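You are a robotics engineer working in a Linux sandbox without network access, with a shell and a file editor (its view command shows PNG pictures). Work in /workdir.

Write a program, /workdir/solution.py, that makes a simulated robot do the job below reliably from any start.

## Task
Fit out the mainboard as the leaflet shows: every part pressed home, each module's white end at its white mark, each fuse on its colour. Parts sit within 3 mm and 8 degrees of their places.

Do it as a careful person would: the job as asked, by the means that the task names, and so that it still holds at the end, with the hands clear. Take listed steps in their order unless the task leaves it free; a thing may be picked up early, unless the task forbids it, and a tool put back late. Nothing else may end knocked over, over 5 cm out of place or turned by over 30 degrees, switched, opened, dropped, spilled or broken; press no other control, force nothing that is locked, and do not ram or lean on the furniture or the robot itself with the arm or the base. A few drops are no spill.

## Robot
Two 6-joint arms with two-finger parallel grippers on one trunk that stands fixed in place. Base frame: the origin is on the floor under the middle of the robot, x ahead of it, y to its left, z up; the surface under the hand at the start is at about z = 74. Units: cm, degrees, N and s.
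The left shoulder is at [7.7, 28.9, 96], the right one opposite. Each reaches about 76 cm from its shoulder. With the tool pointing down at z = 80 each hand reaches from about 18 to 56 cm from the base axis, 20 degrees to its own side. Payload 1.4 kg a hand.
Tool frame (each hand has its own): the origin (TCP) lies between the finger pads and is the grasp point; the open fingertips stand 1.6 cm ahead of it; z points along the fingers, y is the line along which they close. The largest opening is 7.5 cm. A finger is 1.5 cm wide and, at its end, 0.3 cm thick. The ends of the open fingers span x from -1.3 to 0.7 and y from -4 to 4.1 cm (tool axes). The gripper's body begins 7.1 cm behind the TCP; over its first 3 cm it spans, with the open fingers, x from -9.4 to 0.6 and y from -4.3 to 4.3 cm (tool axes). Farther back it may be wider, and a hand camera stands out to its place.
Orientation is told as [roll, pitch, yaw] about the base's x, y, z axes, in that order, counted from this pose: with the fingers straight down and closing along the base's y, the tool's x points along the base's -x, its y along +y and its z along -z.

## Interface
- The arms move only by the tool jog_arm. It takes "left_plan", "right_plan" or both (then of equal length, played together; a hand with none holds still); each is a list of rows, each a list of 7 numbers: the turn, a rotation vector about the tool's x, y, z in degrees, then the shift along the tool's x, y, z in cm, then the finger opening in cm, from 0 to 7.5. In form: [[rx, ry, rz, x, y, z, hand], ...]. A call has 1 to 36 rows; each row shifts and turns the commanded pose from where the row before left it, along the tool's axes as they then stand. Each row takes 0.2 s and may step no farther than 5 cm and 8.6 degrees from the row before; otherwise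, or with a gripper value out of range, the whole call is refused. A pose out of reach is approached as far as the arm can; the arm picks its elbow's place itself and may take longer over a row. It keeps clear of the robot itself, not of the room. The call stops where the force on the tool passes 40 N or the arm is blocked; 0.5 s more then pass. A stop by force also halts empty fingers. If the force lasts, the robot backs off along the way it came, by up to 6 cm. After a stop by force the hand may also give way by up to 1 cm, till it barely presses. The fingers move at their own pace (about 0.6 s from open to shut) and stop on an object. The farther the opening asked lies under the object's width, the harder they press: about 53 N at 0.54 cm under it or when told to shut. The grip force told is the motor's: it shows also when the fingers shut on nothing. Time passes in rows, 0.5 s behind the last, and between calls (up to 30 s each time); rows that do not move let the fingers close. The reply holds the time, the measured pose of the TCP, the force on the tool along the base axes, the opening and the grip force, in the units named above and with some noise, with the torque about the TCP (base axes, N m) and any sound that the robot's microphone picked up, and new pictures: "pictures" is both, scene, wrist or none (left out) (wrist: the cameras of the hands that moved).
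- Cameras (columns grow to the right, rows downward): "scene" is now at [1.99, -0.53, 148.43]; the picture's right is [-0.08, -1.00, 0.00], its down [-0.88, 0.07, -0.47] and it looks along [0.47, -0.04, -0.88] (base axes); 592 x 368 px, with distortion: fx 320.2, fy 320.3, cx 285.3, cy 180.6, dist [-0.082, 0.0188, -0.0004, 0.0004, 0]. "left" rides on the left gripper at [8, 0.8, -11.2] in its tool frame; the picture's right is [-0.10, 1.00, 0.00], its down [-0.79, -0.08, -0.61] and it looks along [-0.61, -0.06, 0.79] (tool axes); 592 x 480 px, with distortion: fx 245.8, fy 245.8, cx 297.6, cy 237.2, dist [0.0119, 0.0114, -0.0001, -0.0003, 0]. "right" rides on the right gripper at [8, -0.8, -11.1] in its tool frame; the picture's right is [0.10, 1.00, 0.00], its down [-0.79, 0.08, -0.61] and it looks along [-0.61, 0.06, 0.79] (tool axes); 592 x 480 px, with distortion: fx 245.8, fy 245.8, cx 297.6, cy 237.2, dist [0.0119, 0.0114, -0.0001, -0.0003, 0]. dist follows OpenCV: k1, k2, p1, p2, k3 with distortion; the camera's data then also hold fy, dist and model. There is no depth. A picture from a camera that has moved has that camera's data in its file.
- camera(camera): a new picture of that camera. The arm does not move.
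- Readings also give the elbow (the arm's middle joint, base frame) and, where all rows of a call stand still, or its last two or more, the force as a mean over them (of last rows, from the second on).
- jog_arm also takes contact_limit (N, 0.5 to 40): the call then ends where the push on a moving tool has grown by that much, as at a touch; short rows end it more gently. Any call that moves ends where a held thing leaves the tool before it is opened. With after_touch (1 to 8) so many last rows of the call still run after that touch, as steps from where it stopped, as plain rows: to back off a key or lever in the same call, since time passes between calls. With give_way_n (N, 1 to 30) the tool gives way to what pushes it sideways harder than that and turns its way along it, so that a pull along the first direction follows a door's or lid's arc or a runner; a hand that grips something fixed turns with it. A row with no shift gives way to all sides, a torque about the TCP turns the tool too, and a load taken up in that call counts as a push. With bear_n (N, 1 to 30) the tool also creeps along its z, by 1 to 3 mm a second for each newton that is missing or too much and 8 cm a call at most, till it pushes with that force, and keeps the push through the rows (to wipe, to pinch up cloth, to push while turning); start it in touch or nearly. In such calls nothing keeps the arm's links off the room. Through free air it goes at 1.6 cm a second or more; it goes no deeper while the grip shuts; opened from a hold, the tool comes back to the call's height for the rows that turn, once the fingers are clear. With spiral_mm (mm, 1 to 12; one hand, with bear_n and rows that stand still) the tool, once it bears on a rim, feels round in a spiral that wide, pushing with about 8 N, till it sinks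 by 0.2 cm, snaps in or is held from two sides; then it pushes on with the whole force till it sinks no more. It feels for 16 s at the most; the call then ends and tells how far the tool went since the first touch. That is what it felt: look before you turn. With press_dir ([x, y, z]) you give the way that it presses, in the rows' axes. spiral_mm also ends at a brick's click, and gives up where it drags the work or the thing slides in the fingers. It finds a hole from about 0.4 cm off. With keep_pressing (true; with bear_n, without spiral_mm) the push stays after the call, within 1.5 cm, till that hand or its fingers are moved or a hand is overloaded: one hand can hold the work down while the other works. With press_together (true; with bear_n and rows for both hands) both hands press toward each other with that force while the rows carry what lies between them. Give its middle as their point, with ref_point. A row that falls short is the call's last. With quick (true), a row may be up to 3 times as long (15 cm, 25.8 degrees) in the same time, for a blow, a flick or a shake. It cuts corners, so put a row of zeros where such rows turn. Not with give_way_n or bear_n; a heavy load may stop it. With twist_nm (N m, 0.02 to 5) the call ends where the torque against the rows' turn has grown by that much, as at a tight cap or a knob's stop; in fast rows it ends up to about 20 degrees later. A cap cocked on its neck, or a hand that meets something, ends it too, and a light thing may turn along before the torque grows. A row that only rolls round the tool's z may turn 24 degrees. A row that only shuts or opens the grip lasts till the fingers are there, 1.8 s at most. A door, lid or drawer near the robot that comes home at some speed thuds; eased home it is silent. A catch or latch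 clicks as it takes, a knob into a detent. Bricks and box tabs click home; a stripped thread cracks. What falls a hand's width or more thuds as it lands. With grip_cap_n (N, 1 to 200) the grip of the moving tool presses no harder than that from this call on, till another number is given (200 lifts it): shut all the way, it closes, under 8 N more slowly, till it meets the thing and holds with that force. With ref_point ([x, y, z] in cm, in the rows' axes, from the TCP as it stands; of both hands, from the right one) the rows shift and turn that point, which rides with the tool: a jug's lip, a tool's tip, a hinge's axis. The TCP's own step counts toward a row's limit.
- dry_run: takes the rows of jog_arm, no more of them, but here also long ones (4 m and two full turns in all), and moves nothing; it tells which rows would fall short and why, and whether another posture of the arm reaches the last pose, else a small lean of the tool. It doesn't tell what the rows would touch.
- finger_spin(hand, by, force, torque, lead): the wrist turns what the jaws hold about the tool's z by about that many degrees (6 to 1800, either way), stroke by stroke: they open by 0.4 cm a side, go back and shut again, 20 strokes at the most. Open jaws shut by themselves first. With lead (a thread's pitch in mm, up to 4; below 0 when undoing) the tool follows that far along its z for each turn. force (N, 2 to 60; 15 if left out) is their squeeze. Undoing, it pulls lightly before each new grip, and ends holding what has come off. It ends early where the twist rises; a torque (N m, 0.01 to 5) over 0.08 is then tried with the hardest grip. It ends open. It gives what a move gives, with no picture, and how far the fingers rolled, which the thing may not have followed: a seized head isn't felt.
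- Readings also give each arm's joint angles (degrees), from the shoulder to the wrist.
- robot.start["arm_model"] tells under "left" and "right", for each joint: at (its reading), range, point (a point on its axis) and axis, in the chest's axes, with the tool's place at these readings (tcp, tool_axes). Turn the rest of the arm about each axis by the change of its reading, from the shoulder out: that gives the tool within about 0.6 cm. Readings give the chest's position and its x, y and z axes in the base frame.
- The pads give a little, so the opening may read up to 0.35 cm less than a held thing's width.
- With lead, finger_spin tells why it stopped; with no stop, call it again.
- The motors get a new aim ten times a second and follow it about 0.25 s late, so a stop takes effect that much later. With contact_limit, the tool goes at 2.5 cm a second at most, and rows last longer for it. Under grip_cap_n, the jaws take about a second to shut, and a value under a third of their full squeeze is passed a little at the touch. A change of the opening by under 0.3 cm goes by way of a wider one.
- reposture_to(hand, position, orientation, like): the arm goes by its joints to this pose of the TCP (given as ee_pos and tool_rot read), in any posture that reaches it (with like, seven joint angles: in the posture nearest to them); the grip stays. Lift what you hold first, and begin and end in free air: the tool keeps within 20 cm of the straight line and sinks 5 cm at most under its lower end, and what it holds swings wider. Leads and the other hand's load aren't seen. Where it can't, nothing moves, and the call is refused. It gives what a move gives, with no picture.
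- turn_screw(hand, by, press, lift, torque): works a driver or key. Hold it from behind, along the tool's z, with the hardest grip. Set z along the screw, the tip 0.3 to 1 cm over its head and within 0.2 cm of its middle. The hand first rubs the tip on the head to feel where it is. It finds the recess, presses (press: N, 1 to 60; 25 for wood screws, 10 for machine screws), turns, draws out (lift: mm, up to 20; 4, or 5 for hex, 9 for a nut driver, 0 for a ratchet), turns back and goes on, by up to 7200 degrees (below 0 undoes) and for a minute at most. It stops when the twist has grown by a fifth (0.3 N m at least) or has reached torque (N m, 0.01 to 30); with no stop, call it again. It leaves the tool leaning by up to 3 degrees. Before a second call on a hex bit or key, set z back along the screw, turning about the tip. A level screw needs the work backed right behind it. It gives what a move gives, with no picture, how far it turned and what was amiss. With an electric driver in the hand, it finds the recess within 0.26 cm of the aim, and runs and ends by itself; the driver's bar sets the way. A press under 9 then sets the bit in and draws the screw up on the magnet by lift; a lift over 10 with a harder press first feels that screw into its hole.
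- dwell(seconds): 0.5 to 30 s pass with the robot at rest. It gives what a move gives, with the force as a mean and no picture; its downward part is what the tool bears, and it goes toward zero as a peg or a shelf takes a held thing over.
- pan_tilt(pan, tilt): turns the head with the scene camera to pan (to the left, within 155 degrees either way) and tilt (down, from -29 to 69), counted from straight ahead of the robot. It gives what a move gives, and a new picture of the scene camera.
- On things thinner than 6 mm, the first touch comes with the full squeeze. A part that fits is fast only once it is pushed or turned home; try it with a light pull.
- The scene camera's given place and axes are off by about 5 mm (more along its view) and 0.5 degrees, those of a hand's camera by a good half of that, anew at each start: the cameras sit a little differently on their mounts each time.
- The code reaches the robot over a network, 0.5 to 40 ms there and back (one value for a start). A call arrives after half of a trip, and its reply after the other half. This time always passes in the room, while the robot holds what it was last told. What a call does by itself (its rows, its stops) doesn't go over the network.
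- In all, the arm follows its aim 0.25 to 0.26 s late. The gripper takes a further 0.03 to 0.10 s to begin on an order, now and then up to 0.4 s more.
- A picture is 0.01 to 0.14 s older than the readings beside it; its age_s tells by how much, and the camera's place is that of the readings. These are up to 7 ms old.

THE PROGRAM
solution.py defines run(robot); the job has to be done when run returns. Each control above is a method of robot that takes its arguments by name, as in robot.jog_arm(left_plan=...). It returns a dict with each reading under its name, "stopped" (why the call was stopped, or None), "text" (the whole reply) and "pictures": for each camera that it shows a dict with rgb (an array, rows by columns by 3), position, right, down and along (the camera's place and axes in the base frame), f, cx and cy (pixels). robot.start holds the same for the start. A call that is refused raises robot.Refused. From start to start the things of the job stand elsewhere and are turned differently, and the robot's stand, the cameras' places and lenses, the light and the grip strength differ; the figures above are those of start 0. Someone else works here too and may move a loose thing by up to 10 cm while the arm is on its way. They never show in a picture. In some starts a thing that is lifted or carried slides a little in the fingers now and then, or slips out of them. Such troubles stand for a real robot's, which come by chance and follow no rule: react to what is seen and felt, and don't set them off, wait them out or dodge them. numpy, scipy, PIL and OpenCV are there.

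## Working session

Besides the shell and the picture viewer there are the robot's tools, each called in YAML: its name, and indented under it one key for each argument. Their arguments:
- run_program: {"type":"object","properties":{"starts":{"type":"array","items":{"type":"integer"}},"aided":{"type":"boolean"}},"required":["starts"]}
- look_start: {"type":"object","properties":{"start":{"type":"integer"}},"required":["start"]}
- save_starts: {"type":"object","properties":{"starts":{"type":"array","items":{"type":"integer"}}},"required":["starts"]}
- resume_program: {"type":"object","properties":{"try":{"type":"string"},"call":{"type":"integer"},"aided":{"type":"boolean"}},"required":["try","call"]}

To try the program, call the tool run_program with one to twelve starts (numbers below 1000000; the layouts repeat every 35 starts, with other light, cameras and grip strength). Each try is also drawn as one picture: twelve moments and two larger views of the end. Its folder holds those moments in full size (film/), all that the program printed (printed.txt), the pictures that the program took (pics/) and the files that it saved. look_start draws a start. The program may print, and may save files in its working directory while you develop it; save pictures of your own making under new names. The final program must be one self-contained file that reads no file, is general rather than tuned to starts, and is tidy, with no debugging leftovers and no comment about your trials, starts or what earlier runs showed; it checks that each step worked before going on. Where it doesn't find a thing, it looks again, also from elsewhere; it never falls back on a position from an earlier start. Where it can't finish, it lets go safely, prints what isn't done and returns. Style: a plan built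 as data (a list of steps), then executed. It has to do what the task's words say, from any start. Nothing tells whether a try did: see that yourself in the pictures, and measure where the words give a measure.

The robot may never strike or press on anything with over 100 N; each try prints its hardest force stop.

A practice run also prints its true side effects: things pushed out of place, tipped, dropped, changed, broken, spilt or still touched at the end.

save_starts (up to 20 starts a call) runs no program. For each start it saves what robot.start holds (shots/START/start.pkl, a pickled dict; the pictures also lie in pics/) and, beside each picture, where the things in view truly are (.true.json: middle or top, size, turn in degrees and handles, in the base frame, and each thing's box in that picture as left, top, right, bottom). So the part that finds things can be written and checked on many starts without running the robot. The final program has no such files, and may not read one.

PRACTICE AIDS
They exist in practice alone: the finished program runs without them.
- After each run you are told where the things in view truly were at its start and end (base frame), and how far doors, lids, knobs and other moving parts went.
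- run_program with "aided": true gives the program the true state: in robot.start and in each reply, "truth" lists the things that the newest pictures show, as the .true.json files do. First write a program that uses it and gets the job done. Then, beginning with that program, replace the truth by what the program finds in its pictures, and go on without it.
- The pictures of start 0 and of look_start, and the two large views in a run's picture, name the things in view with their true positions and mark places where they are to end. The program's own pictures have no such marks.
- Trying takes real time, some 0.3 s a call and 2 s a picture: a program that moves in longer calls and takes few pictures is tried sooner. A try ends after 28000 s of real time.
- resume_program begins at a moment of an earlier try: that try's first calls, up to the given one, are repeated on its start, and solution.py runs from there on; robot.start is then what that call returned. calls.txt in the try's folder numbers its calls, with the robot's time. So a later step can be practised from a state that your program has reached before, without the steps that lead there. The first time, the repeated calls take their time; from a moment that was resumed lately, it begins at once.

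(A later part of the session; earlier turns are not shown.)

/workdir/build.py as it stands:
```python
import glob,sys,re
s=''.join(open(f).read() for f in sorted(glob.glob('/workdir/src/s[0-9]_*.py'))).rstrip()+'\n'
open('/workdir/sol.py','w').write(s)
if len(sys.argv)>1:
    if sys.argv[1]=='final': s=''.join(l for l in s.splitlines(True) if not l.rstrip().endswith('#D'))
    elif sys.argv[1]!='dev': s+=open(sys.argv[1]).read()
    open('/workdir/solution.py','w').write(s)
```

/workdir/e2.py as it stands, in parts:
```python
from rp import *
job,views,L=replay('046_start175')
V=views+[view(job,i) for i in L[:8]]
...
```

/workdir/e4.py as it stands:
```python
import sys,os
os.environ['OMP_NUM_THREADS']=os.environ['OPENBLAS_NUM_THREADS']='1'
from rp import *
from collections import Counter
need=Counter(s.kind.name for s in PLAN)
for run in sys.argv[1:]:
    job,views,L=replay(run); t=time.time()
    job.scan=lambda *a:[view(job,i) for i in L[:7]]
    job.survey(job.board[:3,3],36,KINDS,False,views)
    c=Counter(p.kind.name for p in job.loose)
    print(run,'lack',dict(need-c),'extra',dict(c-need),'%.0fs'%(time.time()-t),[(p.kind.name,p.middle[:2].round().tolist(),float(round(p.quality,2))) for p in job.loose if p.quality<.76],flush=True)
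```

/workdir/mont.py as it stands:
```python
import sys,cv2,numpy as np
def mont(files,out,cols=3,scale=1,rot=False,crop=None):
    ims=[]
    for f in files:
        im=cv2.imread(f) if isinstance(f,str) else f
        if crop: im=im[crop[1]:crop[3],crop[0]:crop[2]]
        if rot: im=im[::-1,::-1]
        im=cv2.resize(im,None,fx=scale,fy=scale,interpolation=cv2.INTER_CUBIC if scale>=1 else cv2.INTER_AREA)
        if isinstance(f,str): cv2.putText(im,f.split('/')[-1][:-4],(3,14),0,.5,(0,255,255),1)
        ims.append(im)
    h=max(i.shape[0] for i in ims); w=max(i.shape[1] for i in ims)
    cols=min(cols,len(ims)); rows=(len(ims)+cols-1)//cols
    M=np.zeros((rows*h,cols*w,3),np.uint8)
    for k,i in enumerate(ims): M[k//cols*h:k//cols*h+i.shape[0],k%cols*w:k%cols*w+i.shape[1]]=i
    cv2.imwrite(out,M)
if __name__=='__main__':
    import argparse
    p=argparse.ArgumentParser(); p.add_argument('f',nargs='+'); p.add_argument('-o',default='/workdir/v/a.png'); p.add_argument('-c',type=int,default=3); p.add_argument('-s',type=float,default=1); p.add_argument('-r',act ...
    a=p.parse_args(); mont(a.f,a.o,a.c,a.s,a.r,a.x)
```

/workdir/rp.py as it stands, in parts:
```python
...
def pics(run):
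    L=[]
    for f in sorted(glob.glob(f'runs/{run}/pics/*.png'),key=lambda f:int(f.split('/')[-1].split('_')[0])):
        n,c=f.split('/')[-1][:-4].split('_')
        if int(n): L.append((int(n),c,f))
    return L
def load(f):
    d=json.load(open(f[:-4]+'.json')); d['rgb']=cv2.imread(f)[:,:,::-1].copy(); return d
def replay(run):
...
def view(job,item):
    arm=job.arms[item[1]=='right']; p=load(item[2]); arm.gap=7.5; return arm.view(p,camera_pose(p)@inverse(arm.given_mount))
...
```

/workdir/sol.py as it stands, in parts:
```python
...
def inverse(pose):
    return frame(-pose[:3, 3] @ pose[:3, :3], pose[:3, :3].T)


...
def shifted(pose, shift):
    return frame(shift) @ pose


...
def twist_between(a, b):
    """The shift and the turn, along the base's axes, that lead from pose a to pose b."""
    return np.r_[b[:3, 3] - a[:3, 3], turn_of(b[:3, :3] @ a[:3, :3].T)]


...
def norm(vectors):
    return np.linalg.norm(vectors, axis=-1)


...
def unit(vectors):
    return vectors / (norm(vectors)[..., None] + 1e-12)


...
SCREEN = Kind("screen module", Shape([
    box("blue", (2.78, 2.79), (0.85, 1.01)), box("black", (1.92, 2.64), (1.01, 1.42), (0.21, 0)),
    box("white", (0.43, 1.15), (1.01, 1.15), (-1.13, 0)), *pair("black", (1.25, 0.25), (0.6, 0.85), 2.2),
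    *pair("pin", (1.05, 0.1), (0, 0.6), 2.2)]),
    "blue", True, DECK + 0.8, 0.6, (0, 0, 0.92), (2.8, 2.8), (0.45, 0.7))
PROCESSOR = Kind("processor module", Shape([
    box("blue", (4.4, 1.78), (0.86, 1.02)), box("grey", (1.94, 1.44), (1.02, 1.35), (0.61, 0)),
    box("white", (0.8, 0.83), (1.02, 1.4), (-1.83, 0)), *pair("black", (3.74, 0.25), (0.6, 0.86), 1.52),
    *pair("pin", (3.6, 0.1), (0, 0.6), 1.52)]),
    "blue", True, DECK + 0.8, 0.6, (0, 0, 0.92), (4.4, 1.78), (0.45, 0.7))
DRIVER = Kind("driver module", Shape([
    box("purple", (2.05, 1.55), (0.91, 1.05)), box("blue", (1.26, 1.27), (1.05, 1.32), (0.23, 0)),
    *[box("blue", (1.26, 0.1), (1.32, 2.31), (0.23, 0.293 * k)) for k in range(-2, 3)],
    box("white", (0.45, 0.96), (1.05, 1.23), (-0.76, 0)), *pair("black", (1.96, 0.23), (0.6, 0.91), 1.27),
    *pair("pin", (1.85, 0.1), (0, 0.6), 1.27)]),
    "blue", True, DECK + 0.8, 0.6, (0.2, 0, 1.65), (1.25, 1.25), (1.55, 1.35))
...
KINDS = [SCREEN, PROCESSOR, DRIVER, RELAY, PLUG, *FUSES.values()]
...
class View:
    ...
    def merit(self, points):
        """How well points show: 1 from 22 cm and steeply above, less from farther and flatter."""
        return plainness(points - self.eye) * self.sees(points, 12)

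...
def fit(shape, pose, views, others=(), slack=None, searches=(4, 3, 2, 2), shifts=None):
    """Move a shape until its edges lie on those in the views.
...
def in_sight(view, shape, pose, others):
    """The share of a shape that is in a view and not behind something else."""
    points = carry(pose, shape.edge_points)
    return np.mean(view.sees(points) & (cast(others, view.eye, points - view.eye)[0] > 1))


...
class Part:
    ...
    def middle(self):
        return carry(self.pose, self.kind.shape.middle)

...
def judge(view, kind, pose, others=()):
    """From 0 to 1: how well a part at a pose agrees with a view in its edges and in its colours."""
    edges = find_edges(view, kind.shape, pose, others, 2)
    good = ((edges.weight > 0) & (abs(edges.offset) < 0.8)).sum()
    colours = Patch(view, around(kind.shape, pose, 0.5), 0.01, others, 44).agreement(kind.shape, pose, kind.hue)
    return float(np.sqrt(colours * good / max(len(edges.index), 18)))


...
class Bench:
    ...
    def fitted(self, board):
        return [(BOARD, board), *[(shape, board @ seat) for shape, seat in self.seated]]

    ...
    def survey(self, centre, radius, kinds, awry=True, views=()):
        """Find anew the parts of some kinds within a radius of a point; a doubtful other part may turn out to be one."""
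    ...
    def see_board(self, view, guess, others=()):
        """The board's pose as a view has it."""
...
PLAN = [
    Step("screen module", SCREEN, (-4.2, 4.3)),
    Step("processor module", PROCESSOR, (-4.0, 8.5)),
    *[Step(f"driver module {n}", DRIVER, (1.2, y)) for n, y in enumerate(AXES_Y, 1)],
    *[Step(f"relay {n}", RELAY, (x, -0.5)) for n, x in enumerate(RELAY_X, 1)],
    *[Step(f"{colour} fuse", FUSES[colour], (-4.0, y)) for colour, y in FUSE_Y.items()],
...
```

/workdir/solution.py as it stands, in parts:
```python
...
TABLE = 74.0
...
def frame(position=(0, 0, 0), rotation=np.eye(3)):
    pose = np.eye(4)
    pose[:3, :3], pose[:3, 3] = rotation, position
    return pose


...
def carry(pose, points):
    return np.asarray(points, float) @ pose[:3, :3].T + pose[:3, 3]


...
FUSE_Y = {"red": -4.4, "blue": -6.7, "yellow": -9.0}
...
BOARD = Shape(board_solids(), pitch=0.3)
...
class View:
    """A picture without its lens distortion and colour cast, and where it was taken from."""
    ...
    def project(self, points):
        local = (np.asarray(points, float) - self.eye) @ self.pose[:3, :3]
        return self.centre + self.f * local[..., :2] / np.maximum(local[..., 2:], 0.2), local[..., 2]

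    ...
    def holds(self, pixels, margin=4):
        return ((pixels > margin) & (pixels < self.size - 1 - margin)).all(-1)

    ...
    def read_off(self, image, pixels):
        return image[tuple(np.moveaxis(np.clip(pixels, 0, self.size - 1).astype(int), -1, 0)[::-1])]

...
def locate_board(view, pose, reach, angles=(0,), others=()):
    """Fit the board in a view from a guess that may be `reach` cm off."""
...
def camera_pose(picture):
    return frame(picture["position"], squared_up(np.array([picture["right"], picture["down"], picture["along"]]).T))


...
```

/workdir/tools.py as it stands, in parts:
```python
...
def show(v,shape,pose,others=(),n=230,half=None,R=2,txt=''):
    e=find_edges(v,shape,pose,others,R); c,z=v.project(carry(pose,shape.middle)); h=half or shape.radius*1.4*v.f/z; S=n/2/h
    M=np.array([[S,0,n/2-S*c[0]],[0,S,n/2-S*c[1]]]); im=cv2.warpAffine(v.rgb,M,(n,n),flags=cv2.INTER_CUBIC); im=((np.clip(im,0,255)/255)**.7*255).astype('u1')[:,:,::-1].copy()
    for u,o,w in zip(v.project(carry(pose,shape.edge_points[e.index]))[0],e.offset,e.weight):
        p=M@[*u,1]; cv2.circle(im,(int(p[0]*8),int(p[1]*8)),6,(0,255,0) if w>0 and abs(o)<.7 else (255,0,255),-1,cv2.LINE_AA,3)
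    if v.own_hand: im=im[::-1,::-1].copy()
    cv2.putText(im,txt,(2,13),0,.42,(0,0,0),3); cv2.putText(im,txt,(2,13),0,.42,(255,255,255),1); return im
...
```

```bash
cd /workdir; cat > e5.py <<'E'
import os
os.environ['OMP_NUM_THREADS']=os.environ['OPENBLAS_NUM_THREADS']='1'
from rp import *
job,views,L=replay('046_start175')
for n in (8,7):
    job.loose=[]; job.scan=lambda *a:[view(job,i) for i in L[:n]]
    job.survey(job.board[:3,3],36,KINDS,False,views)
    print(n,[(p.kind.name,p.middle.round(1).tolist(),round(p.quality,2)) for p in job.loose if norm(p.middle-[40,14.5,75])<3])
job.seated=[(s.kind.shape,s.seat) for s in PLAN[:6]]
keep=[p for p in job.loose if p.kind not in (SCREEN,PROCESSOR,DRIVER)]
M=[i for i in L if i[0]>330]
for k in range(0,60,12):
    job.loose=list(keep); job.scan=lambda *a:[view(job,i) for i in M[k:k+12]]; t=time.time()
    job.survey(job.board[:3,3],50,[DRIVER])
    print(k,len(job.loose),len(keep),[(p.kind.name,p.middle.round(1).tolist(),float(round(p.quality,2))) for p in job.loose if p not in keep],[(p.kind.name) for p in keep if p not in job.loose],'%.0fs'%(time.time()-t),flush=True)
E
(python3 e5.py; python3 e4.py 046_start{176,177,178,180,181,182,183}) > /tmp/oa 2>&1 & python3 e4.py 046_start{184,185,186} 043_start{142,147,156,157,161,162,169,172,173} > /tmp/ob 2>&1; wait; cut -c1-260 /tmp/oa /tmp/ob
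```

```text
Still running in the background as job /tmp/bash_jobs.1000/7123d83f23c8 (pid 3626).
```

```bash
cut -c1-260 /tmp/oa /tmp/ob
```

```text
8 [('driver module', [40.1, 14.6, 75.2], np.float64(0.7))]
7 [('relay', [39.9, 14.3, 75.1], np.float64(0.64))]
0 11 11 [('driver module', [39.7, 14.0, 75.1], 0.74)] ['relay'] 9s
12 11 11 [('driver module', [39.9, 14.5, 75.2], 0.88)] ['relay'] 13s
24 11 11 [('driver module', [40.2, 14.3, 75.2], 0.9)] ['relay'] 10s
36 11 11 [] [] 9s
48 11 11 [('driver module', [40.0, 14.6, 75.1], 0.84)] ['relay'] 10s
046_start176 lack {} extra {'blue fuse': 1} 35s [('terminal plug', [45.0, -15.0], 0.75), ('blue fuse', [46.0, -33.0], 0.64), ('driver module', [28.0, 26.0], 0.74), ('driver module', [32.0, 12.0], 0.66), ('driver module', [53.0, 17.0], 0.74)]
046_start177 lack {'screen module': 1} extra {} 27s [('terminal plug', [53.0, -6.0], 0.75), ('driver module', [49.0, 25.0], 0.71)]
046_start178 lack {} extra {} 29s [('driver module', [58.0, 19.0], 0.74)]
046_start180 lack {} extra {} 29s [('driver module', [34.0, 16.0], 0.75), ('processor module', [63.0, 30.0], 0.73)]
046_start181 lack {} extra {} 27s [('driver module', [31.0, 17.0], 0.76), ('driver module', [37.0, 18.0], 0.75), ('driver module', [32.0, 30.0], 0.69), ('processor module', [66.0, 21.0], 0.72)]
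046_start182 lack {} extra {} 36s [('driver module', [45.0, 6.0], 0.74), ('driver module', [32.0, 2.0], 0.75), ('yellow fuse', [31.0, 8.0], 0.71), ('processor module', [57.0, 23.0], 0.67)]
046_start184 lack {} extra {} 31s []
046_start185 lack {} extra {} 36s [('terminal plug', [33.0, -17.0], 0.72), ('terminal plug', [29.0, -17.0], 0.73), ('driver module', [37.0, 16.0], 0.68)]
046_start186 lack {} extra {} 29s [('driver module', [42.0, 21.0], 0.73), ('driver module', [33.0, 17.0], 0.73)]
043_start142 lack {} extra {} 36s [('driver module', [49.0, 25.0], 0.71), ('driver module', [30.0, 27.0], 0.75)]
043_start147 lack {'processor module': 1} extra {} 32s [('driver module', [45.0, 7.0], 0.68), ('yellow fuse', [31.0, 8.0], 0.76), ('driver module', [43.0, 11.0], 0.74)]
043_start156 lack {} extra {} 38s [('driver module', [41.0, 33.0], 0.75), ('terminal plug', [48.0, -1.0], 0.71), ('driver module', [56.0, 33.0], 0.75)]
043_start157 lack {} extra {} 33s [('terminal plug', [45.0, 13.0], 0.75), ('yellow fuse', [28.0, 13.0], 0.75), ('driver module', [33.0, 13.0], 0.74), ('driver module', [41.0, 18.0], 0.74)]
043_start161 lack {} extra {} 29s []
043_start162 lack {} extra {} 32s []
```

```bash
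cd /workdir; kill -- -$(cat /tmp/bash_jobs.1000/7123d83f23c8/pid) 2>/dev/null; python3 build.py final; python3 lint.py; cp solution.py old/final_v3.py; cp -r src old/src_ctx12c; python3 -c "import ast;ast.parse(open('solution.py').read())"; grep -n -E "dbg|#D|open\(|LAST|snap\(" solution.py; tail -4 /tmp/oa /tmp/ob | cut -c1-120
```

```text
unused def run
undefined set()
2107 lines; >150: []
tail: option used in invalid context -- 4
```

run_program:
  starts: [187,188,189,190,191,192,193,194,195,196]

```text
start 187: the program ran to its end; ended at 1225 s after 695 calls; force stops 0; side effects: none; picture: runs/049_start187/film.png
truly, at the start (base frame, cm): processor module middle [45.0, 14.8, 74.7], turned -64.0 degrees; screen module middle [55.5, 12.1, 74.7], turned -169.0 degrees; driver module middle [30.5, -1.9, 75.1], turned -81.0 degrees; driver module middle [23.1, 8.5, 75.1], turned 54.0 degrees; driver module middle [36.2, 11.4, 75.1], turned 131.0 degrees; driver module middle [38.6, 17.1, 75.1], turned -65.0 degrees; driver module middle [55.7, 5.5, 75.1], turned 86.0 degrees; blue relay middle [27.3, -17.6, 75.1], turned 31.0 degrees; blue relay middle [40.4, 10.1, 75.1], turned -164.0 degrees; red fuse middle [32.4, -28.0, 74.2], turned -136.0 degrees; blue fuse middle [22.4, -15.0, 74.2], turned -115.0 degrees; yellow fuse middle [24.4, -2.2, 75.0], turned -109.0 degrees; terminal plug middle [54.7, -36.0, 75.0], turned -161.0 degrees; terminal plug middle [56.1, -5.6, 75.0], turned -132.0 degrees; terminal plug middle [42.5, -20.0, 75.0], turned 19.0 degrees; terminal plug middle [32.3, -14.5, 75.0], turned -115.0 degrees
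truly, at the end (base frame, cm): processor module middle [39.0, 4.0, 76.3], turned -90.0 degrees; screen module middle [38.8, -0.2, 76.4], turned -90.0 degrees; driver module middle [44.2, -0.5, 76.8], turned -90.0 degrees; driver module middle [44.2, -8.5, 76.7], turned -90.0 degrees; driver module middle [44.2, -4.5, 76.7], turned -90.0 degrees; driver module middle [44.2, 3.5, 76.7], turned -90.0 degrees; driver module middle [44.2, -12.5, 76.7], turned -90.0 degrees; blue relay middle [40.7, -5.0, 76.7], turned 90.0 degrees; blue relay middle [37.4, -5.0, 76.7], turned -90.0 degrees; red fuse middle [39.0, -8.9, 76.6], turned 90.0 degrees; yellow fuse middle [39.0, -13.5, 76.5], turned 89.0 degrees; terminal plug middle [48.5, -8.5, 76.6], turned -90.0 degrees; terminal plug middle [48.5, -12.5, 76.6], turned -90.0 degrees; terminal plug middle [48.5, -0.5, 76.6], turned 91.0 degrees; terminal plug middle [48.5, -4.5, 76.6], turned -90.0 degrees; terminal plug middle [48.5, 3.5, 76.6], turned -90.0 degrees
yellow fuse: the yellow fuse is not in the hand
The mainboard is fitted out.

start 188: the program ran to its end; ended at 1197 s after 647 calls; force stops 0; side effects: none; picture: runs/049_start188/film.png
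truly, at the start (base frame, cm): processor module middle [55.1, 22.5, 74.7], turned 8.0 degrees; screen module middle [65.1, 16.4, 74.7], turned 18.0 degrees; driver module middle [38.6, 11.5, 75.1], turned -147.0 degrees; driver module middle [34.0, 23.8, 75.1], turned 167.0 degrees; driver module middle [41.2, 21.6, 75.1], turned 144.0 degrees; driver module middle [46.1, 24.7, 75.1], turned -47.0 degrees; driver module middle [39.6, 16.8, 75.1], turned -97.0 degrees; blue relay middle [46.6, -16.1, 75.1], turned 138.0 degrees; blue relay middle [32.4, -4.2, 75.1], turned 56.0 degrees; red fuse middle [40.9, -2.2, 74.2], turned -12.0 degrees; blue fuse middle [44.1, -8.0, 74.2], turned -46.0 degrees; yellow fuse middle [34.4, 8.2, 75.0], turned -135.0 degrees; terminal plug middle [35.6, 17.8, 75.0], turned -41.0 degrees; terminal plug middle [39.4, -8.4, 75.0], turned -13.0 degrees; terminal plug middle [65.8, -9.8, 75.0], turned -1.0 degrees; terminal plug middle [32.2, -14.4, 75.0], turned -165.0 degrees
truly, at the end (base frame, cm): processor module middle [49.0, 14.0, 76.3], turned -90.0 degrees; screen module middle [48.8, 9.8, 76.3], turned -91.0 degrees; driver module middle [54.2, 5.5, 76.8], turned -90.0 degrees; driver module middle [54.2, 13.5, 76.7], turned -90.0 degrees; driver module middle [54.2, -2.5, 76.7], turned -90.0 degrees; driver module middle [54.2, 9.5, 76.7], turned -90.0 degrees; driver module middle [54.2, 1.5, 76.8], turned -90.0 degrees; blue relay middle [47.4, 5.0, 76.7], turned 89.0 degrees; blue relay middle [50.7, 5.0, 76.7], turned 91.0 degrees; red fuse middle [49.0, 1.1, 76.5], turned -90.0 degrees; terminal plug middle [58.5, 13.5, 76.6], turned -90.0 degrees; terminal plug middle [58.5, 5.5, 76.6], turned 91.0 degrees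; terminal plug middle [58.5, -2.5, 76.6], turned 90.0 degrees; terminal plug middle [58.5, 1.5, 76.6], turned -90.0 degrees; terminal plug middle [58.5, 9.5, 76.6], turned 90.0 degrees; mailer left front ear middle [35.4, -46.1, 74.1], turned to -0.0 degrees (shut 90.0, open 0.0)
truly, parts that move: mailer left front ear turns from 90 (shut) to 0 (open) degrees: -0 at the start, -0 to -0 on the way, -0 at the end
yellow fuse: the yellow fuse is no longer where it was
The mainboard is fitted out.

start 189: the program ran to its end; ended at 1517 s after 766 calls; force stops 0; side effects: none; picture: runs/049_start189/film.png
truly, at the start (base frame, cm): processor module middle [58.9, 28.2, 74.7], turned 67.0 degrees; screen module middle [51.4, 25.7, 74.7], turned -125.0 degrees; driver module middle [35.8, 20.8, 75.1], turned -99.0 degrees; driver module middle [36.6, 30.1, 75.1], turned -117.0 degrees; driver module middle [49.3, 18.8, 75.1], turned 33.0 degrees; driver module middle [45.8, 29.0, 75.1], turned 159.0 degrees; driver module middle [56.0, 18.0, 75.1], turned -34.0 degrees; blue relay middle [34.0, -6.6, 75.1], turned 1.0 degrees; blue relay middle [64.8, -18.0, 75.1], turned 73.0 degrees; red fuse middle [41.7, 20.1, 74.2], turned 40.0 degrees; blue fuse middle [27.6, 0.7, 74.2], turned -96.0 degrees; yellow fuse middle [31.7, 14.2, 74.2], turned 69.0 degrees; terminal plug middle [47.4, -11.9, 75.0], turned -133.0 degrees; terminal plug middle [60.2, 1.9, 75.0], turned -168.0 degrees; terminal plug middle [56.5, -3.5, 75.0], turned -102.0 degrees; terminal plug middle [36.0, -0.8, 75.0], turned 69.0 degrees
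truly, at the end (base frame, cm): processor module middle [44.0, 14.0, 76.4], turned -91.0 degrees; screen module middle [43.8, 9.8, 76.3], turned -90.0 degrees; driver module middle [49.2, -2.5, 76.7], turned -90.0 degrees; driver module middle [49.2, 9.5, 76.7], turned -90.0 degrees; driver module middle [49.2, 5.5, 76.7], turned -90.0 degrees; driver module middle [49.2, 1.5, 76.7], turned -90.0 degrees; driver module middle [49.2, 13.5, 76.7], turned -90.0 degrees; blue relay middle [45.7, 5.0, 76.7], turned 90.0 degrees; blue relay middle [42.4, 5.0, 76.8], turned 90.0 degrees; red fuse middle [44.0, 1.1, 76.6], turned 91.0 degrees; blue fuse middle [44.0, -1.2, 76.6], turned 90.0 degrees; yellow fuse middle [44.0, -3.5, 76.5], turned 90.0 degrees; terminal plug middle [53.5, 9.5, 76.6], turned -90.0 degrees; terminal plug middle [53.5, -2.4, 76.6], turned -90.0 degrees; terminal plug middle [53.5, 1.5, 76.7], turned -89.0 degrees; terminal plug middle [53.5, 13.5, 76.7], turned 90.0 degrees
screen module: something new lies in the way
processor module: the processor module does not enter its socket
processor module: the processor module is not in its socket
blue fuse: the blue fuse is not in the hand
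The mainboard is fitted out.

start 190: the program ran to its end; ended at 1229 s after 661 calls; force stops 0; side effects: none; picture: runs/049_start190/film.png
truly, at the start (base frame, cm): processor module middle [48.9, 18.6, 74.7], turned -55.0 degrees; screen module middle [46.6, 25.1, 74.7], turned -143.0 degrees; driver module middle [31.4, 11.1, 75.1], turned 83.0 degrees; driver module middle [34.8, 22.3, 75.1], turned -117.0 degrees; driver module middle [41.5, 20.0, 75.1], turned 94.0 degrees; driver module middle [32.2, 17.6, 75.1], turned -117.0 degrees; driver module middle [43.6, 15.8, 75.1], turned -87.0 degrees; blue relay middle [45.2, -23.9, 75.1], turned -49.0 degrees; blue relay middle [32.5, 6.8, 75.1], turned -91.0 degrees; red fuse middle [21.5, -0.9, 74.2], turned 95.0 degrees; blue fuse middle [30.9, -12.0, 74.2], turned 171.0 degrees; yellow fuse middle [26.4, 17.2, 74.2], turned -117.0 degrees; terminal plug middle [28.7, -7.8, 75.0], turned 73.0 degrees; terminal plug middle [23.2, -13.5, 75.0], turned -52.0 degrees; terminal plug middle [31.5, -26.3, 75.0], turned 90.0 degrees; terminal plug middle [36.9, -21.3, 75.0], turned 47.0 degrees
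truly, at the end (base frame, cm): processor module middle [39.0, 9.0, 76.3], turned -90.0 degrees; screen module middle [38.8, 4.8, 76.3], turned -90.0 degrees; driver module middle [44.2, -3.5, 76.8], turned -90.0 degrees; driver module middle [44.2, 8.5, 76.7], turned -90.0 degrees; driver module middle [44.2, -7.5, 76.7], turned -90.0 degrees; driver module middle [44.2, 4.5, 76.7], turned -90.0 degrees; driver module middle [44.2, 0.5, 76.7], turned -90.0 degrees; blue relay middle [37.4, 0.0, 76.7], turned -90.0 degrees; blue relay middle [40.7, 0.0, 76.7], turned -90.0 degrees; red fuse middle [39.0, -3.9, 76.6], turned 90.0 degrees; blue fuse middle [39.0, -6.2, 76.6], turned 89.0 degrees; terminal plug middle [48.5, 8.5, 76.6], turned 90.0 degrees; terminal plug middle [48.5, -3.5, 76.6], turned 89.0 degrees; terminal plug middle [48.5, -7.5, 76.7], turned -90.0 degrees; terminal plug middle [48.5, 0.5, 76.6], turned 90.0 degrees; terminal plug middle [48.5, 4.5, 76.6], turned -91.0 degrees
The mainboard is fitted out.

start 191: the program ran to its end; ended at 1258 s after 724 calls; force stops 2, the hardest at 40 N; side effects: none; picture: runs/049_start191/film.png
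truly, at the start (base frame, cm): processor module middle [61.5, 31.1, 74.7], turned -55.0 degrees; screen module middle [60.5, 22.9, 74.7], turned -130.0 degrees; driver module middle [37.4, 28.0, 75.1], turned -69.0 degrees; driver module middle [51.1, 32.5, 75.1], turned -62.0 degrees; driver module middle [52.5, 25.1, 75.1], turned -173.0 degrees; driver module middle [40.4, 32.0, 75.1], turned -114.0 degrees; driver module middle [56.0, 32.1, 75.1], turned 119.0 degrees; blue relay middle [32.1, 24.0, 75.1], turned 163.0 degrees; blue relay middle [32.3, 1.7, 75.1], turned 34.0 degrees; red fuse middle [41.5, 15.8, 74.2], turned 177.0 degrees; blue fuse middle [37.1, -1.4, 74.2], turned -146.0 degrees; yellow fuse middle [42.8, 27.4, 74.2], turned 45.0 degrees; terminal plug middle [41.2, 21.7, 75.0], turned -33.0 degrees; terminal plug middle [47.5, -1.6, 75.0], turned 107.0 degrees; terminal plug middle [48.7, -11.3, 75.0], turned -41.0 degrees; terminal plug middle [41.3, -0.9, 75.0], turned -173.0 degrees
truly, at the end (base frame, cm): processor module middle [48.9, 19.0, 76.4], turned -90.0 degrees; screen module middle [48.8, 14.8, 76.3], turned -90.0 degrees; driver module middle [54.2, 14.5, 76.7], turned -90.0 degrees; driver module middle [54.2, 6.5, 76.7], turned -90.0 degrees; driver module middle [54.2, 10.5, 76.7], turned -90.0 degrees; driver module middle [54.2, 18.5, 76.7], turned -90.0 degrees; driver module middle [54.2, 2.5, 76.7], turned -90.0 degrees; blue relay middle [50.7, 10.0, 76.7], turned 90.0 degrees; blue relay middle [47.4, 10.0, 76.8], turned 90.0 degrees; red fuse middle [49.0, 6.1, 76.6], turned -90.0 degrees; blue fuse middle [49.0, 3.8, 76.5], turned 90.0 degrees; yellow fuse middle [49.0, 1.5, 76.6], turned 90.0 degrees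; terminal plug middle [58.5, 18.5, 76.6], turned -90.0 degrees; terminal plug middle [58.5, 2.5, 76.7], turned -90.0 degrees; terminal plug middle [58.5, 6.5, 76.7], turned 91.0 degrees; terminal plug middle [58.5, 14.5, 76.6], turned -90.0 degrees
yellow fuse: the yellow fuse is not in its socket
yellow fuse: the yellow fuse is not in the hand
yellow fuse: it sits wrongly
The mainboard is fitted out.

start 192: the program ran to its end; ended at 1489 s after 800 calls; force stops 0; side effects: none; picture: runs/049_start192/film.png
truly, at the start (base frame, cm): processor module middle [52.1, 24.2, 74.7], turned 127.0 degrees; screen module middle [55.7, 17.1, 74.7], turned -106.0 degrees; driver module middle [33.6, 12.3, 75.1], turned -34.0 degrees; driver module middle [34.4, 21.5, 75.1], turned 117.0 degrees; driver module middle [46.4, 16.1, 75.1], turned -8.0 degrees; driver module middle [39.5, 22.3, 75.1], turned 77.0 degrees; driver module middle [42.1, 17.2, 75.1], turned 35.0 degrees; blue relay middle [30.7, -21.4, 75.1], turned 102.0 degrees; blue relay middle [61.7, -6.4, 75.1], turned 5.0 degrees; red fuse middle [35.5, 7.9, 74.2], turned -31.0 degrees; blue fuse middle [27.4, -11.5, 74.2], turned -23.0 degrees; yellow fuse middle [29.2, 13.0, 74.2], turned -171.0 degrees; terminal plug middle [45.3, 12.2, 75.0], turned -176.0 degrees; terminal plug middle [36.8, -3.4, 75.0], turned 79.0 degrees; terminal plug middle [38.3, -18.8, 75.0], turned 33.0 degrees; terminal plug middle [58.3, -18.9, 75.0], turned 95.0 degrees
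truly, at the end (base frame, cm): processor module middle [44.0, 9.0, 76.3], turned -90.0 degrees; screen module middle [43.8, 4.8, 76.3], turned -90.0 degrees; driver module middle [49.2, 8.5, 76.7], turned -90.0 degrees; driver module middle [49.2, -7.5, 76.7], turned -90.0 degrees; driver module middle [49.2, 4.5, 76.8], turned -90.0 degrees; driver module middle [49.2, -3.5, 76.7], turned -90.0 degrees; driver module middle [49.2, 0.5, 76.7], turned -90.0 degrees; blue relay middle [45.7, 0.0, 76.7], turned 90.0 degrees; blue relay middle [42.4, 0.0, 76.7], turned 90.0 degrees; terminal plug middle [53.5, -7.5, 76.6], turned 90.0 degrees; terminal plug middle [53.5, 8.5, 76.6], turned 90.0 degrees; terminal plug middle [53.5, 4.5, 76.6], turned 90.0 degrees; terminal plug middle [53.5, -3.5, 76.6], turned 89.0 degrees; terminal plug middle [53.5, 0.5, 76.6], turned -90.0 degrees; mailer left front ear middle [30.4, -51.1, 74.1], turned to -0.0 degrees (shut 90.0, open 0.0); battery cover middle [32.0, 46.0, 74.9], turned -84.0 degrees
truly, parts that move: mailer left front ear turns from 90 (shut) to 0 (open) degrees: -0 at the start, -0 to -0 on the way, -0 at the end
blue fuse: the blue fuse does not enter its socket
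blue fuse: the blue fuse is not in its socket
terminal plug 2: the terminal plug does not enter its socket
terminal plug 2: the terminal plug is not in its socket
The mainboard is fitted out.

start 193: the program ran to its end; ended at 2291 s after 1035 calls; force stops 0; side effects: none; picture: runs/049_start193/film.png
truly, at the start (base frame, cm): processor module middle [50.8, 27.7, 74.7], turned -93.0 degrees; screen module middle [53.3, 22.0, 74.7], turned -166.0 degrees; driver module middle [40.5, 20.7, 75.1], turned 166.0 degrees; driver module middle [27.8, 19.0, 75.1], turned -165.0 degrees; driver module middle [44.5, 23.4, 75.1], turned -107.0 degrees; driver module middle [33.8, 20.6, 75.1], turned 66.0 degrees; driver module middle [54.7, 16.2, 75.1], turned 18.0 degrees; blue relay middle [45.4, -10.9, 75.1], turned 58.0 degrees; blue relay middle [37.8, -10.1, 75.1], turned 120.0 degrees; red fuse middle [27.3, 10.3, 74.4], turned 3.0 degrees; blue fuse middle [21.1, -7.6, 74.2], turned -10.0 degrees; yellow fuse middle [20.1, 9.0, 74.2], turned -27.0 degrees; terminal plug middle [24.5, -14.7, 75.0], turned 24.0 degrees; terminal plug middle [36.2, -15.6, 75.0], turned 14.0 degrees; terminal plug middle [28.8, -7.0, 75.0], turned -41.0 degrees; terminal plug middle [56.8, -13.6, 75.0], turned -63.0 degrees
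truly, at the end (base frame, cm): processor module middle [39.0, 14.0, 76.3], turned -90.0 degrees; screen module middle [38.8, 9.8, 76.3], turned -90.0 degrees; driver module middle [44.2, 5.5, 76.7], turned -90.0 degrees; driver module middle [44.2, 13.5, 76.7], turned -90.0 degrees; driver module middle [44.2, 9.5, 76.7], turned -90.0 degrees; driver module middle [44.2, -2.5, 76.7], turned -90.0 degrees; driver module middle [44.2, 1.5, 76.7], turned -90.0 degrees; blue relay middle [37.4, 5.0, 76.7], turned 90.0 degrees; blue relay middle [40.7, 5.0, 76.8], turned 90.0 degrees; terminal plug middle [48.5, -2.4, 76.7], turned 91.0 degrees; terminal plug middle [48.5, 9.5, 76.7], turned 90.0 degrees; terminal plug middle [48.5, 13.5, 76.6], turned 91.0 degrees; terminal plug middle [48.5, 5.5, 76.6], turned -90.0 degrees; terminal plug middle [48.5, 1.5, 76.6], turned 90.0 degrees; battery cover middle [27.0, 51.0, 74.9], turned -84.0 degrees; mailer left front ear middle [25.4, -46.1, 74.1], turned to -0.0 degrees (shut 90.0, open 0.0)
truly, parts that move: mailer left front ear turns from 90 (shut) to 0 (open) degrees: -0 at the start, -0 to -0 on the way, -0 at the end
screen module: the screen module is no longer where it was
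screen module: the screen module is no longer where it was
screen module: the screen module is no longer where it was
screen module: the screen module is not in its socket
screen module: the screen module is not in its socket
screen module: the screen module is not in its socket
driver module 2: the driver module is no longer where it was
driver module 4: the driver module is no longer where it was
yellow fuse: the fingers do not get down beside the yellow fuse
yellow fuse: the yellow fuse is no longer where it was
The mainboard is fitted out.

start 194: the program ran to its end; ended at 1524 s after 799 calls; force stops 0; side effects: none; picture: runs/049_start194/film.png
truly, at the start (base frame, cm): processor module middle [44.5, 26.9, 74.7], turned -114.0 degrees; screen module middle [63.4, 18.4, 74.7], turned 143.0 degrees; driver module middle [49.7, 20.7, 75.1], turned -66.0 degrees; driver module middle [37.8, 28.8, 75.1], turned -91.0 degrees; driver module middle [37.2, 20.5, 75.1], turned 28.0 degrees; driver module middle [42.0, 20.9, 75.1], turned -120.0 degrees; driver module middle [51.4, 26.9, 75.1], turned 146.0 degrees; blue relay middle [43.9, -16.1, 75.1], turned 40.0 degrees; blue relay middle [39.9, -11.5, 75.1], turned -143.0 degrees; red fuse middle [32.2, 1.4, 74.6], turned -79.0 degrees; blue fuse middle [36.1, -12.6, 74.2], turned -161.0 degrees; yellow fuse middle [33.0, 15.6, 74.2], turned 94.0 degrees; terminal plug middle [56.5, 19.5, 75.0], turned -33.0 degrees; terminal plug middle [44.1, -1.8, 75.0], turned 104.0 degrees; terminal plug middle [54.3, -9.4, 75.0], turned -134.0 degrees; terminal plug middle [39.4, -15.8, 75.0], turned -88.0 degrees
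truly, at the end (base frame, cm): processor module middle [49.0, 14.0, 76.4], turned -90.0 degrees; screen module middle [48.8, 9.8, 76.3], turned -90.0 degrees; driver module middle [54.2, 13.5, 76.7], turned -90.0 degrees; driver module middle [54.2, 9.5, 76.7], turned -90.0 degrees; driver module middle [54.2, 1.5, 76.7], turned -90.0 degrees; driver module middle [54.2, 5.5, 76.7], turned -90.0 degrees; driver module middle [54.2, -2.5, 76.7], turned -90.0 degrees; blue relay middle [47.4, 5.0, 76.8], turned 90.0 degrees; blue relay middle [50.6, 5.0, 76.8], turned -90.0 degrees; blue fuse middle [49.0, -1.2, 76.6], turned 90.0 degrees; yellow fuse middle [49.0, -3.5, 76.5], turned 90.0 degrees; terminal plug middle [58.5, 9.5, 76.6], turned -90.0 degrees; terminal plug middle [58.5, 5.5, 76.6], turned 90.0 degrees; terminal plug middle [58.5, 1.5, 76.7], turned -90.0 degrees; terminal plug middle [58.5, -2.5, 76.6], turned -90.0 degrees; terminal plug middle [58.5, 13.5, 76.6], turned 90.0 degrees
terminal plug 3: the terminal plug is not between the fingers
terminal plug 3: the terminal plug sits too badly in the fingers
terminal plug 3: the terminal plug is not in its socket
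terminal plug 5: the terminal plug does not enter its socket
terminal plug 5: the terminal plug is not in its socket
The mainboard is fitted out.

start 195: the program ran to its end; ended at 1128 s after 620 calls; force stops 0; side effects: none; picture: runs/049_start195/film.png
truly, at the start (base frame, cm): processor module middle [54.1, 25.7, 74.7], turned -176.0 degrees; screen module middle [54.1, 17.7, 74.7], turned 27.0 degrees; driver module middle [40.5, 20.6, 75.1], turned 32.0 degrees; driver module middle [40.6, 31.6, 75.1], turned -6.0 degrees; driver module middle [44.3, 25.8, 75.1], turned 97.0 degrees; driver module middle [58.2, 30.1, 75.1], turned 66.0 degrees; driver module middle [39.4, 24.9, 75.1], turned 26.0 degrees; blue relay middle [50.5, -13.8, 75.1], turned 164.0 degrees; blue relay middle [55.1, -14.2, 75.1], turned 115.0 degrees; red fuse middle [34.3, 20.1, 74.6], turned -114.0 degrees; blue fuse middle [31.1, 5.6, 74.2], turned -136.0 degrees; yellow fuse middle [26.4, 9.3, 74.2], turned -77.0 degrees; terminal plug middle [36.3, -2.7, 75.0], turned 39.0 degrees; terminal plug middle [43.9, -7.2, 75.0], turned 137.0 degrees; terminal plug middle [39.6, -19.3, 75.0], turned 30.0 degrees; terminal plug middle [30.6, -1.1, 75.0], turned -86.0 degrees
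truly, at the end (base frame, cm): processor module middle [43.9, 14.0, 76.4], turned -90.0 degrees; screen module middle [43.8, 9.8, 76.3], turned -90.0 degrees; driver module middle [49.2, 1.5, 76.7], turned -90.0 degrees; driver module middle [49.2, 13.5, 76.7], turned -90.0 degrees; driver module middle [49.2, 9.5, 76.7], turned -90.0 degrees; driver module middle [49.2, -2.5, 76.8], turned -90.0 degrees; driver module middle [49.2, 5.5, 76.7], turned -90.0 degrees; blue relay middle [42.4, 5.0, 76.7], turned 91.0 degrees; blue relay middle [45.7, 5.0, 76.7], turned 90.0 degrees; terminal plug middle [53.5, 13.5, 76.6], turned 90.0 degrees; terminal plug middle [53.5, -2.5, 76.6], turned 90.0 degrees; terminal plug middle [53.5, 9.5, 76.6], turned 90.0 degrees; terminal plug middle [53.5, 5.5, 76.7], turned -90.0 degrees; terminal plug middle [53.5, 1.5, 76.6], turned -90.0 degrees; mailer left front ear middle [30.4, -46.1, 74.1], turned to -0.0 degrees (shut 90.0, open 0.0); battery cover middle [32.0, 51.0, 74.9], turned -84.0 degrees
truly, parts that move: mailer left front ear turns from 90 (shut) to 0 (open) degrees: -0 at the start, -0 to -0 on the way, -0 at the end
The mainboard is fitted out.

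start 196: the program ran to its end; ended at 1167 s after 626 calls; force stops 0; side effects: none; picture: runs/049_start196/film.png
truly, at the start (base frame, cm): processor module middle [32.3, 18.0, 74.7], turned -63.0 degrees; screen module middle [43.7, 21.8, 74.7], turned -41.0 degrees; driver module middle [26.9, 14.4, 75.1], turned -136.0 degrees; driver module middle [38.8, 24.7, 75.1], turned 75.0 degrees; driver module middle [37.5, 19.0, 75.1], turned -155.0 degrees; driver module middle [24.9, 24.0, 75.1], turned 112.0 degrees; driver module middle [48.2, 15.5, 75.1], turned -105.0 degrees; blue relay middle [53.9, 0.0, 75.1], turned 72.0 degrees; blue relay middle [39.3, -17.9, 75.1], turned 137.0 degrees; red fuse middle [22.7, 6.7, 74.2], turned 141.0 degrees; blue fuse middle [21.6, -0.1, 74.2], turned 94.0 degrees; yellow fuse middle [29.7, 22.3, 74.2], turned 113.0 degrees; terminal plug middle [23.3, 20.3, 75.0], turned 15.0 degrees; terminal plug middle [54.3, -5.1, 75.0], turned -155.0 degrees; terminal plug middle [30.4, 7.8, 75.0], turned 76.0 degrees; terminal plug middle [31.1, 3.9, 75.0], turned 152.0 degrees
truly, at the end (base frame, cm): processor module middle [39.0, 9.0, 76.3], turned -90.0 degrees; screen module middle [38.8, 4.8, 76.3], turned -90.0 degrees; driver module middle [44.2, -3.5, 76.7], turned -90.0 degrees; driver module middle [44.2, 0.5, 76.7], turned -90.0 degrees; driver module middle [44.2, 8.5, 76.7], turned -90.0 degrees; driver module middle [44.2, -7.5, 76.7], turned -90.0 degrees; driver module middle [44.2, 4.5, 76.7], turned -90.0 degrees; blue relay middle [37.4, 0.0, 76.8], turned 90.0 degrees; blue relay middle [40.7, 0.0, 76.7], turned 90.0 degrees; red fuse middle [38.9, -3.9, 76.6], turned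 90.0 degrees; blue fuse middle [38.9, -6.2, 76.6], turned 89.0 degrees; yellow fuse middle [39.0, -8.5, 76.6], turned 90.0 degrees; terminal plug middle [48.5, -7.5, 76.7], turned -90.0 degrees; terminal plug middle [48.5, -3.5, 76.6], turned -90.0 degrees; terminal plug middle [48.5, 0.5, 76.6], turned -90.0 degrees; terminal plug middle [48.5, 8.5, 76.6], turned -89.0 degrees
The mainboard is fitted out.
```

```bash
cd /workdir; cmp solution.py old/final_v3.py && cmp solution.py runs/049_start196/solution.py && echo same; cat > fin.py <<'E'
import os
from rp import *
B={187:(43,-4.5),188:(53,5.5),189:(48,5.5),190:(43,.5),191:(53,10.5),192:(48,.5),193:(43,5.5),194:(53,5.5),195:(48,5.5),196:(43,.5)}
ims=[]
for s,(x,y) in B.items():
    L=[i for i in pics(f'049_start{s}') if i[1]!='scene'][-14:]
    best=None
    for n,c,f in L[::-1]:
        p=load(f); v=View(p,camera_pose(p)); 
        # board located in the picture itself
        r=locate_board(v,frame((x,y,TABLE)),4)
        pts=carry(r.pose,[(-4,yy,2.8) for yy in FUSE_Y.values()]); px,z=v.project(pts)
        hand=cv2.blur((v.rgb.max(2)<75).astype('f4'),(9,9))
        ok=v.holds(px,25).all() and r.share>.4
        red=[v.read_off(v.rgb,q) for q in px]
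        sat=min(float(np.ptp(q)) for q in red)
        if ok and sat>35:
            sc=r.count
            if best is None or sc>best[0]: best=(sc,n,v,r.pose)
    if not best: print(s,'none'); continue
    sc,n,v,pose=best; q=v.project(carry(pose,BOARD.points))[0]; lo=q.min(0).clip(0).astype(int); hi=np.minimum(q.max(0),v.size).astype(int)
    im=np.clip(v.rgb,0,255).astype('u1')[lo[1]:hi[1],lo[0]:hi[0],::-1][::-1,::-1]; k=min(470/im.shape[1],380/im.shape[0]); im=cv2.resize(im,None,fx=k,fy=k,interpolation=cv2.INTER_CUBIC)
    cv2.putText(im,f'{s} pic {n} of {L[-1][0]}',(3,16),0,.55,(0,0,0),3); cv2.putText(im,f'{s} pic {n} of {L[-1][0]}',(3,16),0,.55,(255,255,255),1); ims.append(im)
mont(ims,'v/a.png',4)
E
timeout 500 python3 fin.py; ls runs/049_start193/film | tr '\n' ' '
```

```text
same
187 none
190 none
192 none
195 none
196 none
00_0s.png 01_39s.png 02_102s.png 03_200s.png 04_336s.png 05_503s.png 06_818s.png 07_1148s.png 08_1418s.png 09_1656s.png 10_2041s.png 11_2291s.png 
```

View /workdir/v/a.png

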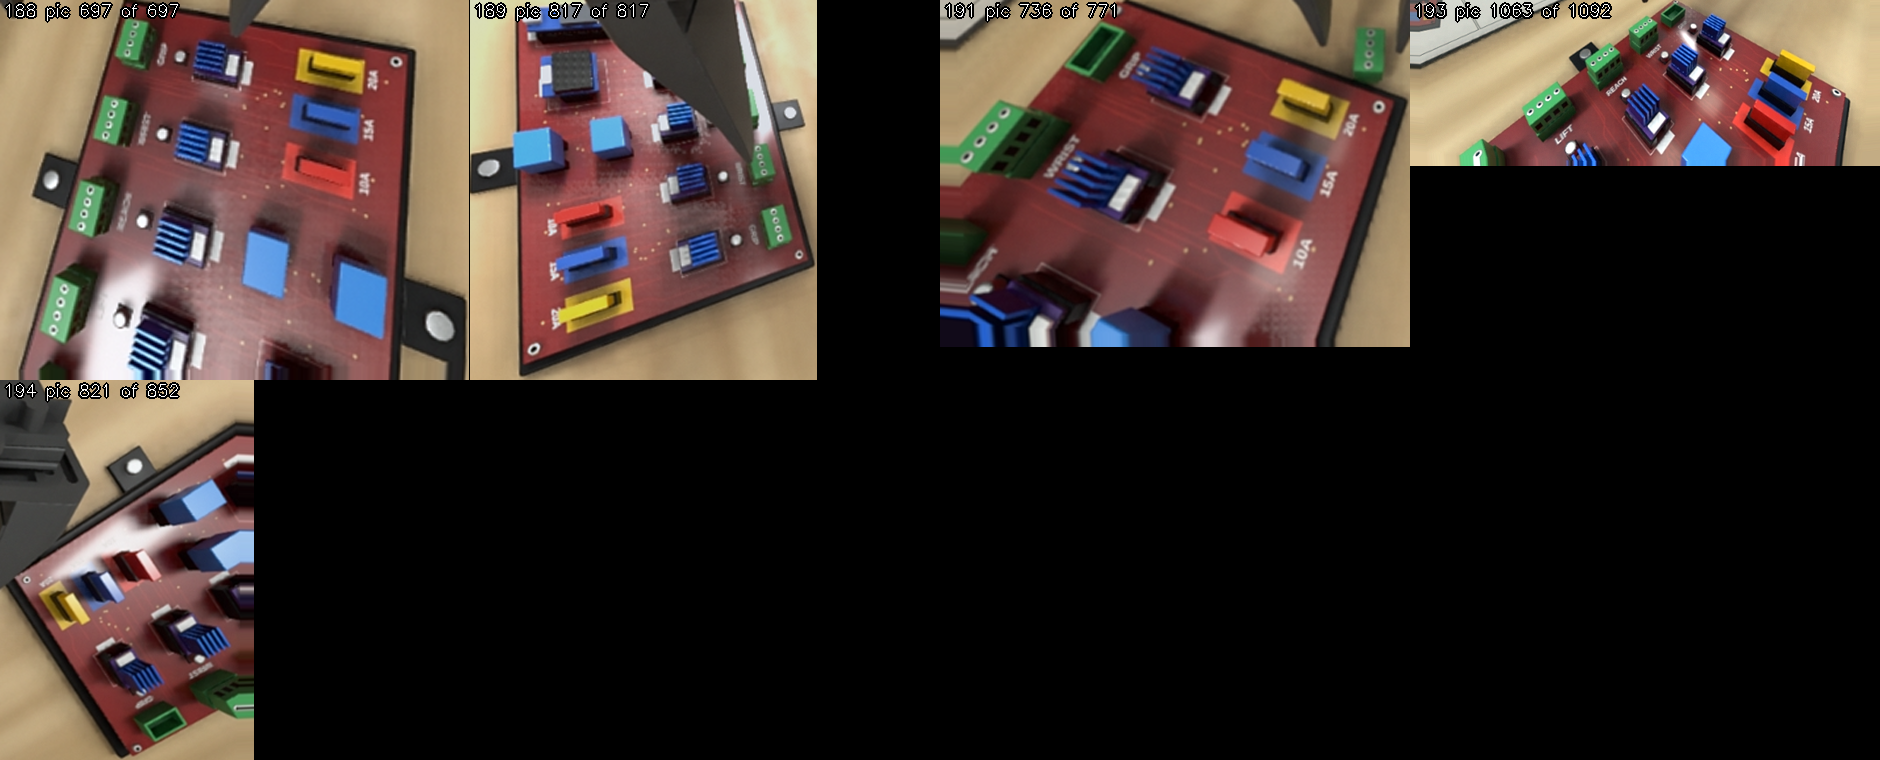

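save_starts:
  starts: [187,188,189,190,191,192,193,194,195,196]

```text
shots/187: start.pkl, pics/000_scene.true.json, pics/000_right.true.json, pics/000_left.true.json
shots/188: start.pkl, pics/000_scene.true.json, pics/000_right.true.json, pics/000_left.true.json
shots/189: start.pkl, pics/000_scene.true.json, pics/000_right.true.json, pics/000_left.true.json
shots/190: start.pkl, pics/000_scene.true.json, pics/000_right.true.json, pics/000_left.true.json
shots/191: start.pkl, pics/000_scene.true.json, pics/000_right.true.json, pics/000_left.true.json
shots/192: start.pkl, pics/000_scene.true.json, pics/000_right.true.json, pics/000_left.true.json
shots/193: start.pkl, pics/000_scene.true.json, pics/000_right.true.json, pics/000_left.true.json
shots/194: start.pkl, pics/000_scene.true.json, pics/000_right.true.json, pics/000_left.true.json
shots/195: start.pkl, pics/000_scene.true.json, pics/000_right.true.json, pics/000_left.true.json
shots/196: start.pkl, pics/000_scene.true.json, pics/000_right.true.json, pics/000_left.true.json
```

```bash
cd /workdir; cat > fin2.py <<'E'
import os
os.environ['OMP_NUM_THREADS']=os.environ['OPENBLAS_NUM_THREADS']='1'
from rp import *
MISS={187:[10],188:[10,11],189:[15],190:[11],191:[14],192:[9,10,11],193:[9,10,11],194:[9],195:[9,10,11],196:[13]}
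for s in map(int,sys.argv[1:]):
    job,_,L=replay(f'049_start{s}'); ims=[]
    for k in MISS[s]:
        st=PLAN[k]; K=st.kind; pose=job.board@st.seat; mid=carry(pose,K.shape.middle); C=[]
        job.seated=[(t.kind.shape,t.seat) for t in PLAN[:max(k,12)] if t is not st]; others=job.fitted(job.board)
        for it in L[-(70 if k<12 else 45):][::-1]:
            if it[1]=='scene': continue
            v=view(job,it)
            if v.merit(mid)<.25 or in_sight(v,K.shape,pose,others)<.5: continue
            v.pose=job.board@inverse(job.see_board(v,job.board,[(K.shape,pose)]))@v.pose
            q=judge(v,K,fit(K.shape,pose,[v],others,[.15,.15,.15,2,2,2],(3,2,2)).pose,others)
            if q>.45 and all(norm(v.eye-w.eye)>4 for _,w,_ in C): C.append((q,v,it[0]))
            if len(C)==4: break
        if not C: print(s,st.name,'no view'); continue
        V=[v for _,v,_ in C]
        ps=[fit(K.shape,shifted(pose,Z*z),V,others,[.4,.4,.4,6,6,6],(3,3,2,2)).pose for z in (0,.3,.6)]
        qs=[np.mean([judge(v,K,p,others) for v in V]) for p in ps]; p=ps[int(np.argmax(qs))]
        off=twist_between(pose@frame(K.shape.middle),p@frame(K.shape.middle))
        print(s,st.name,len(V),'views, off %.1f mm (z %.1f), %.1f deg, q %.2f'%(10*norm(off[:3]),10*off[2],norm(off[3:]),max(qs)),flush=True)
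        v=min(V,key=lambda v:-unit(mid-v.eye)[2]); cv2.imwrite(f'v/f_{s}_{k:02d}.png',show(v,K.shape,pose,others,n=260,half=2.6*v.f/norm(mid-v.eye),txt=f'{s} {st.name}'))
E
rm -f v/f_*.png; timeout 550 python3 fin2.py 187 188 189 190 195 > /tmp/fa 2>&1 & timeout 550 python3 fin2.py 191 192 193 194 196 > /tmp/fb 2>&1; wait; cat /tmp/fa /tmp/fb | cut -c1-200; python3 -c "
from mont import mont; import glob,cv2; mont([cv2.imread(f) for f in sorted(glob.glob('v/f_*.png'))],'v/a.png',6)"
```

```text
187 blue fuse 4 views, off 0.5 mm (z 0.2), 2.7 deg, q 0.54
188 blue fuse 4 views, off 0.5 mm (z 0.3), 1.6 deg, q 0.57
188 yellow fuse 4 views, off 0.4 mm (z 0.2), 2.4 deg, q 0.58
189 terminal plug 4 no view
190 yellow fuse 4 views, off 0.8 mm (z 0.8), 1.1 deg, q 0.50
195 red fuse 1 views, off 2.0 mm (z -1.5), 2.9 deg, q 0.61
195 blue fuse 3 views, off 0.8 mm (z 0.6), 3.0 deg, q 0.55
195 yellow fuse 3 views, off 0.5 mm (z 0.1), 1.4 deg, q 0.57
191 terminal plug 3 no view
192 red fuse 2 views, off 3.7 mm (z 3.6), 2.7 deg, q 0.69
192 blue fuse 2 views, off 0.4 mm (z 0.3), 1.3 deg, q 0.59
192 yellow fuse 1 views, off 1.3 mm (z 1.3), 3.7 deg, q 0.50
193 red fuse 4 views, off 0.8 mm (z 0.8), 1.7 deg, q 0.57
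193 blue fuse 4 views, off 0.6 mm (z 0.3), 2.1 deg, q 0.57
193 yellow fuse 3 views, off 0.4 mm (z 0.1), 1.0 deg, q 0.62
194 red fuse 4 views, off 2.7 mm (z -0.1), 14.0 deg, q 0.65
196 terminal plug 2 no view
```

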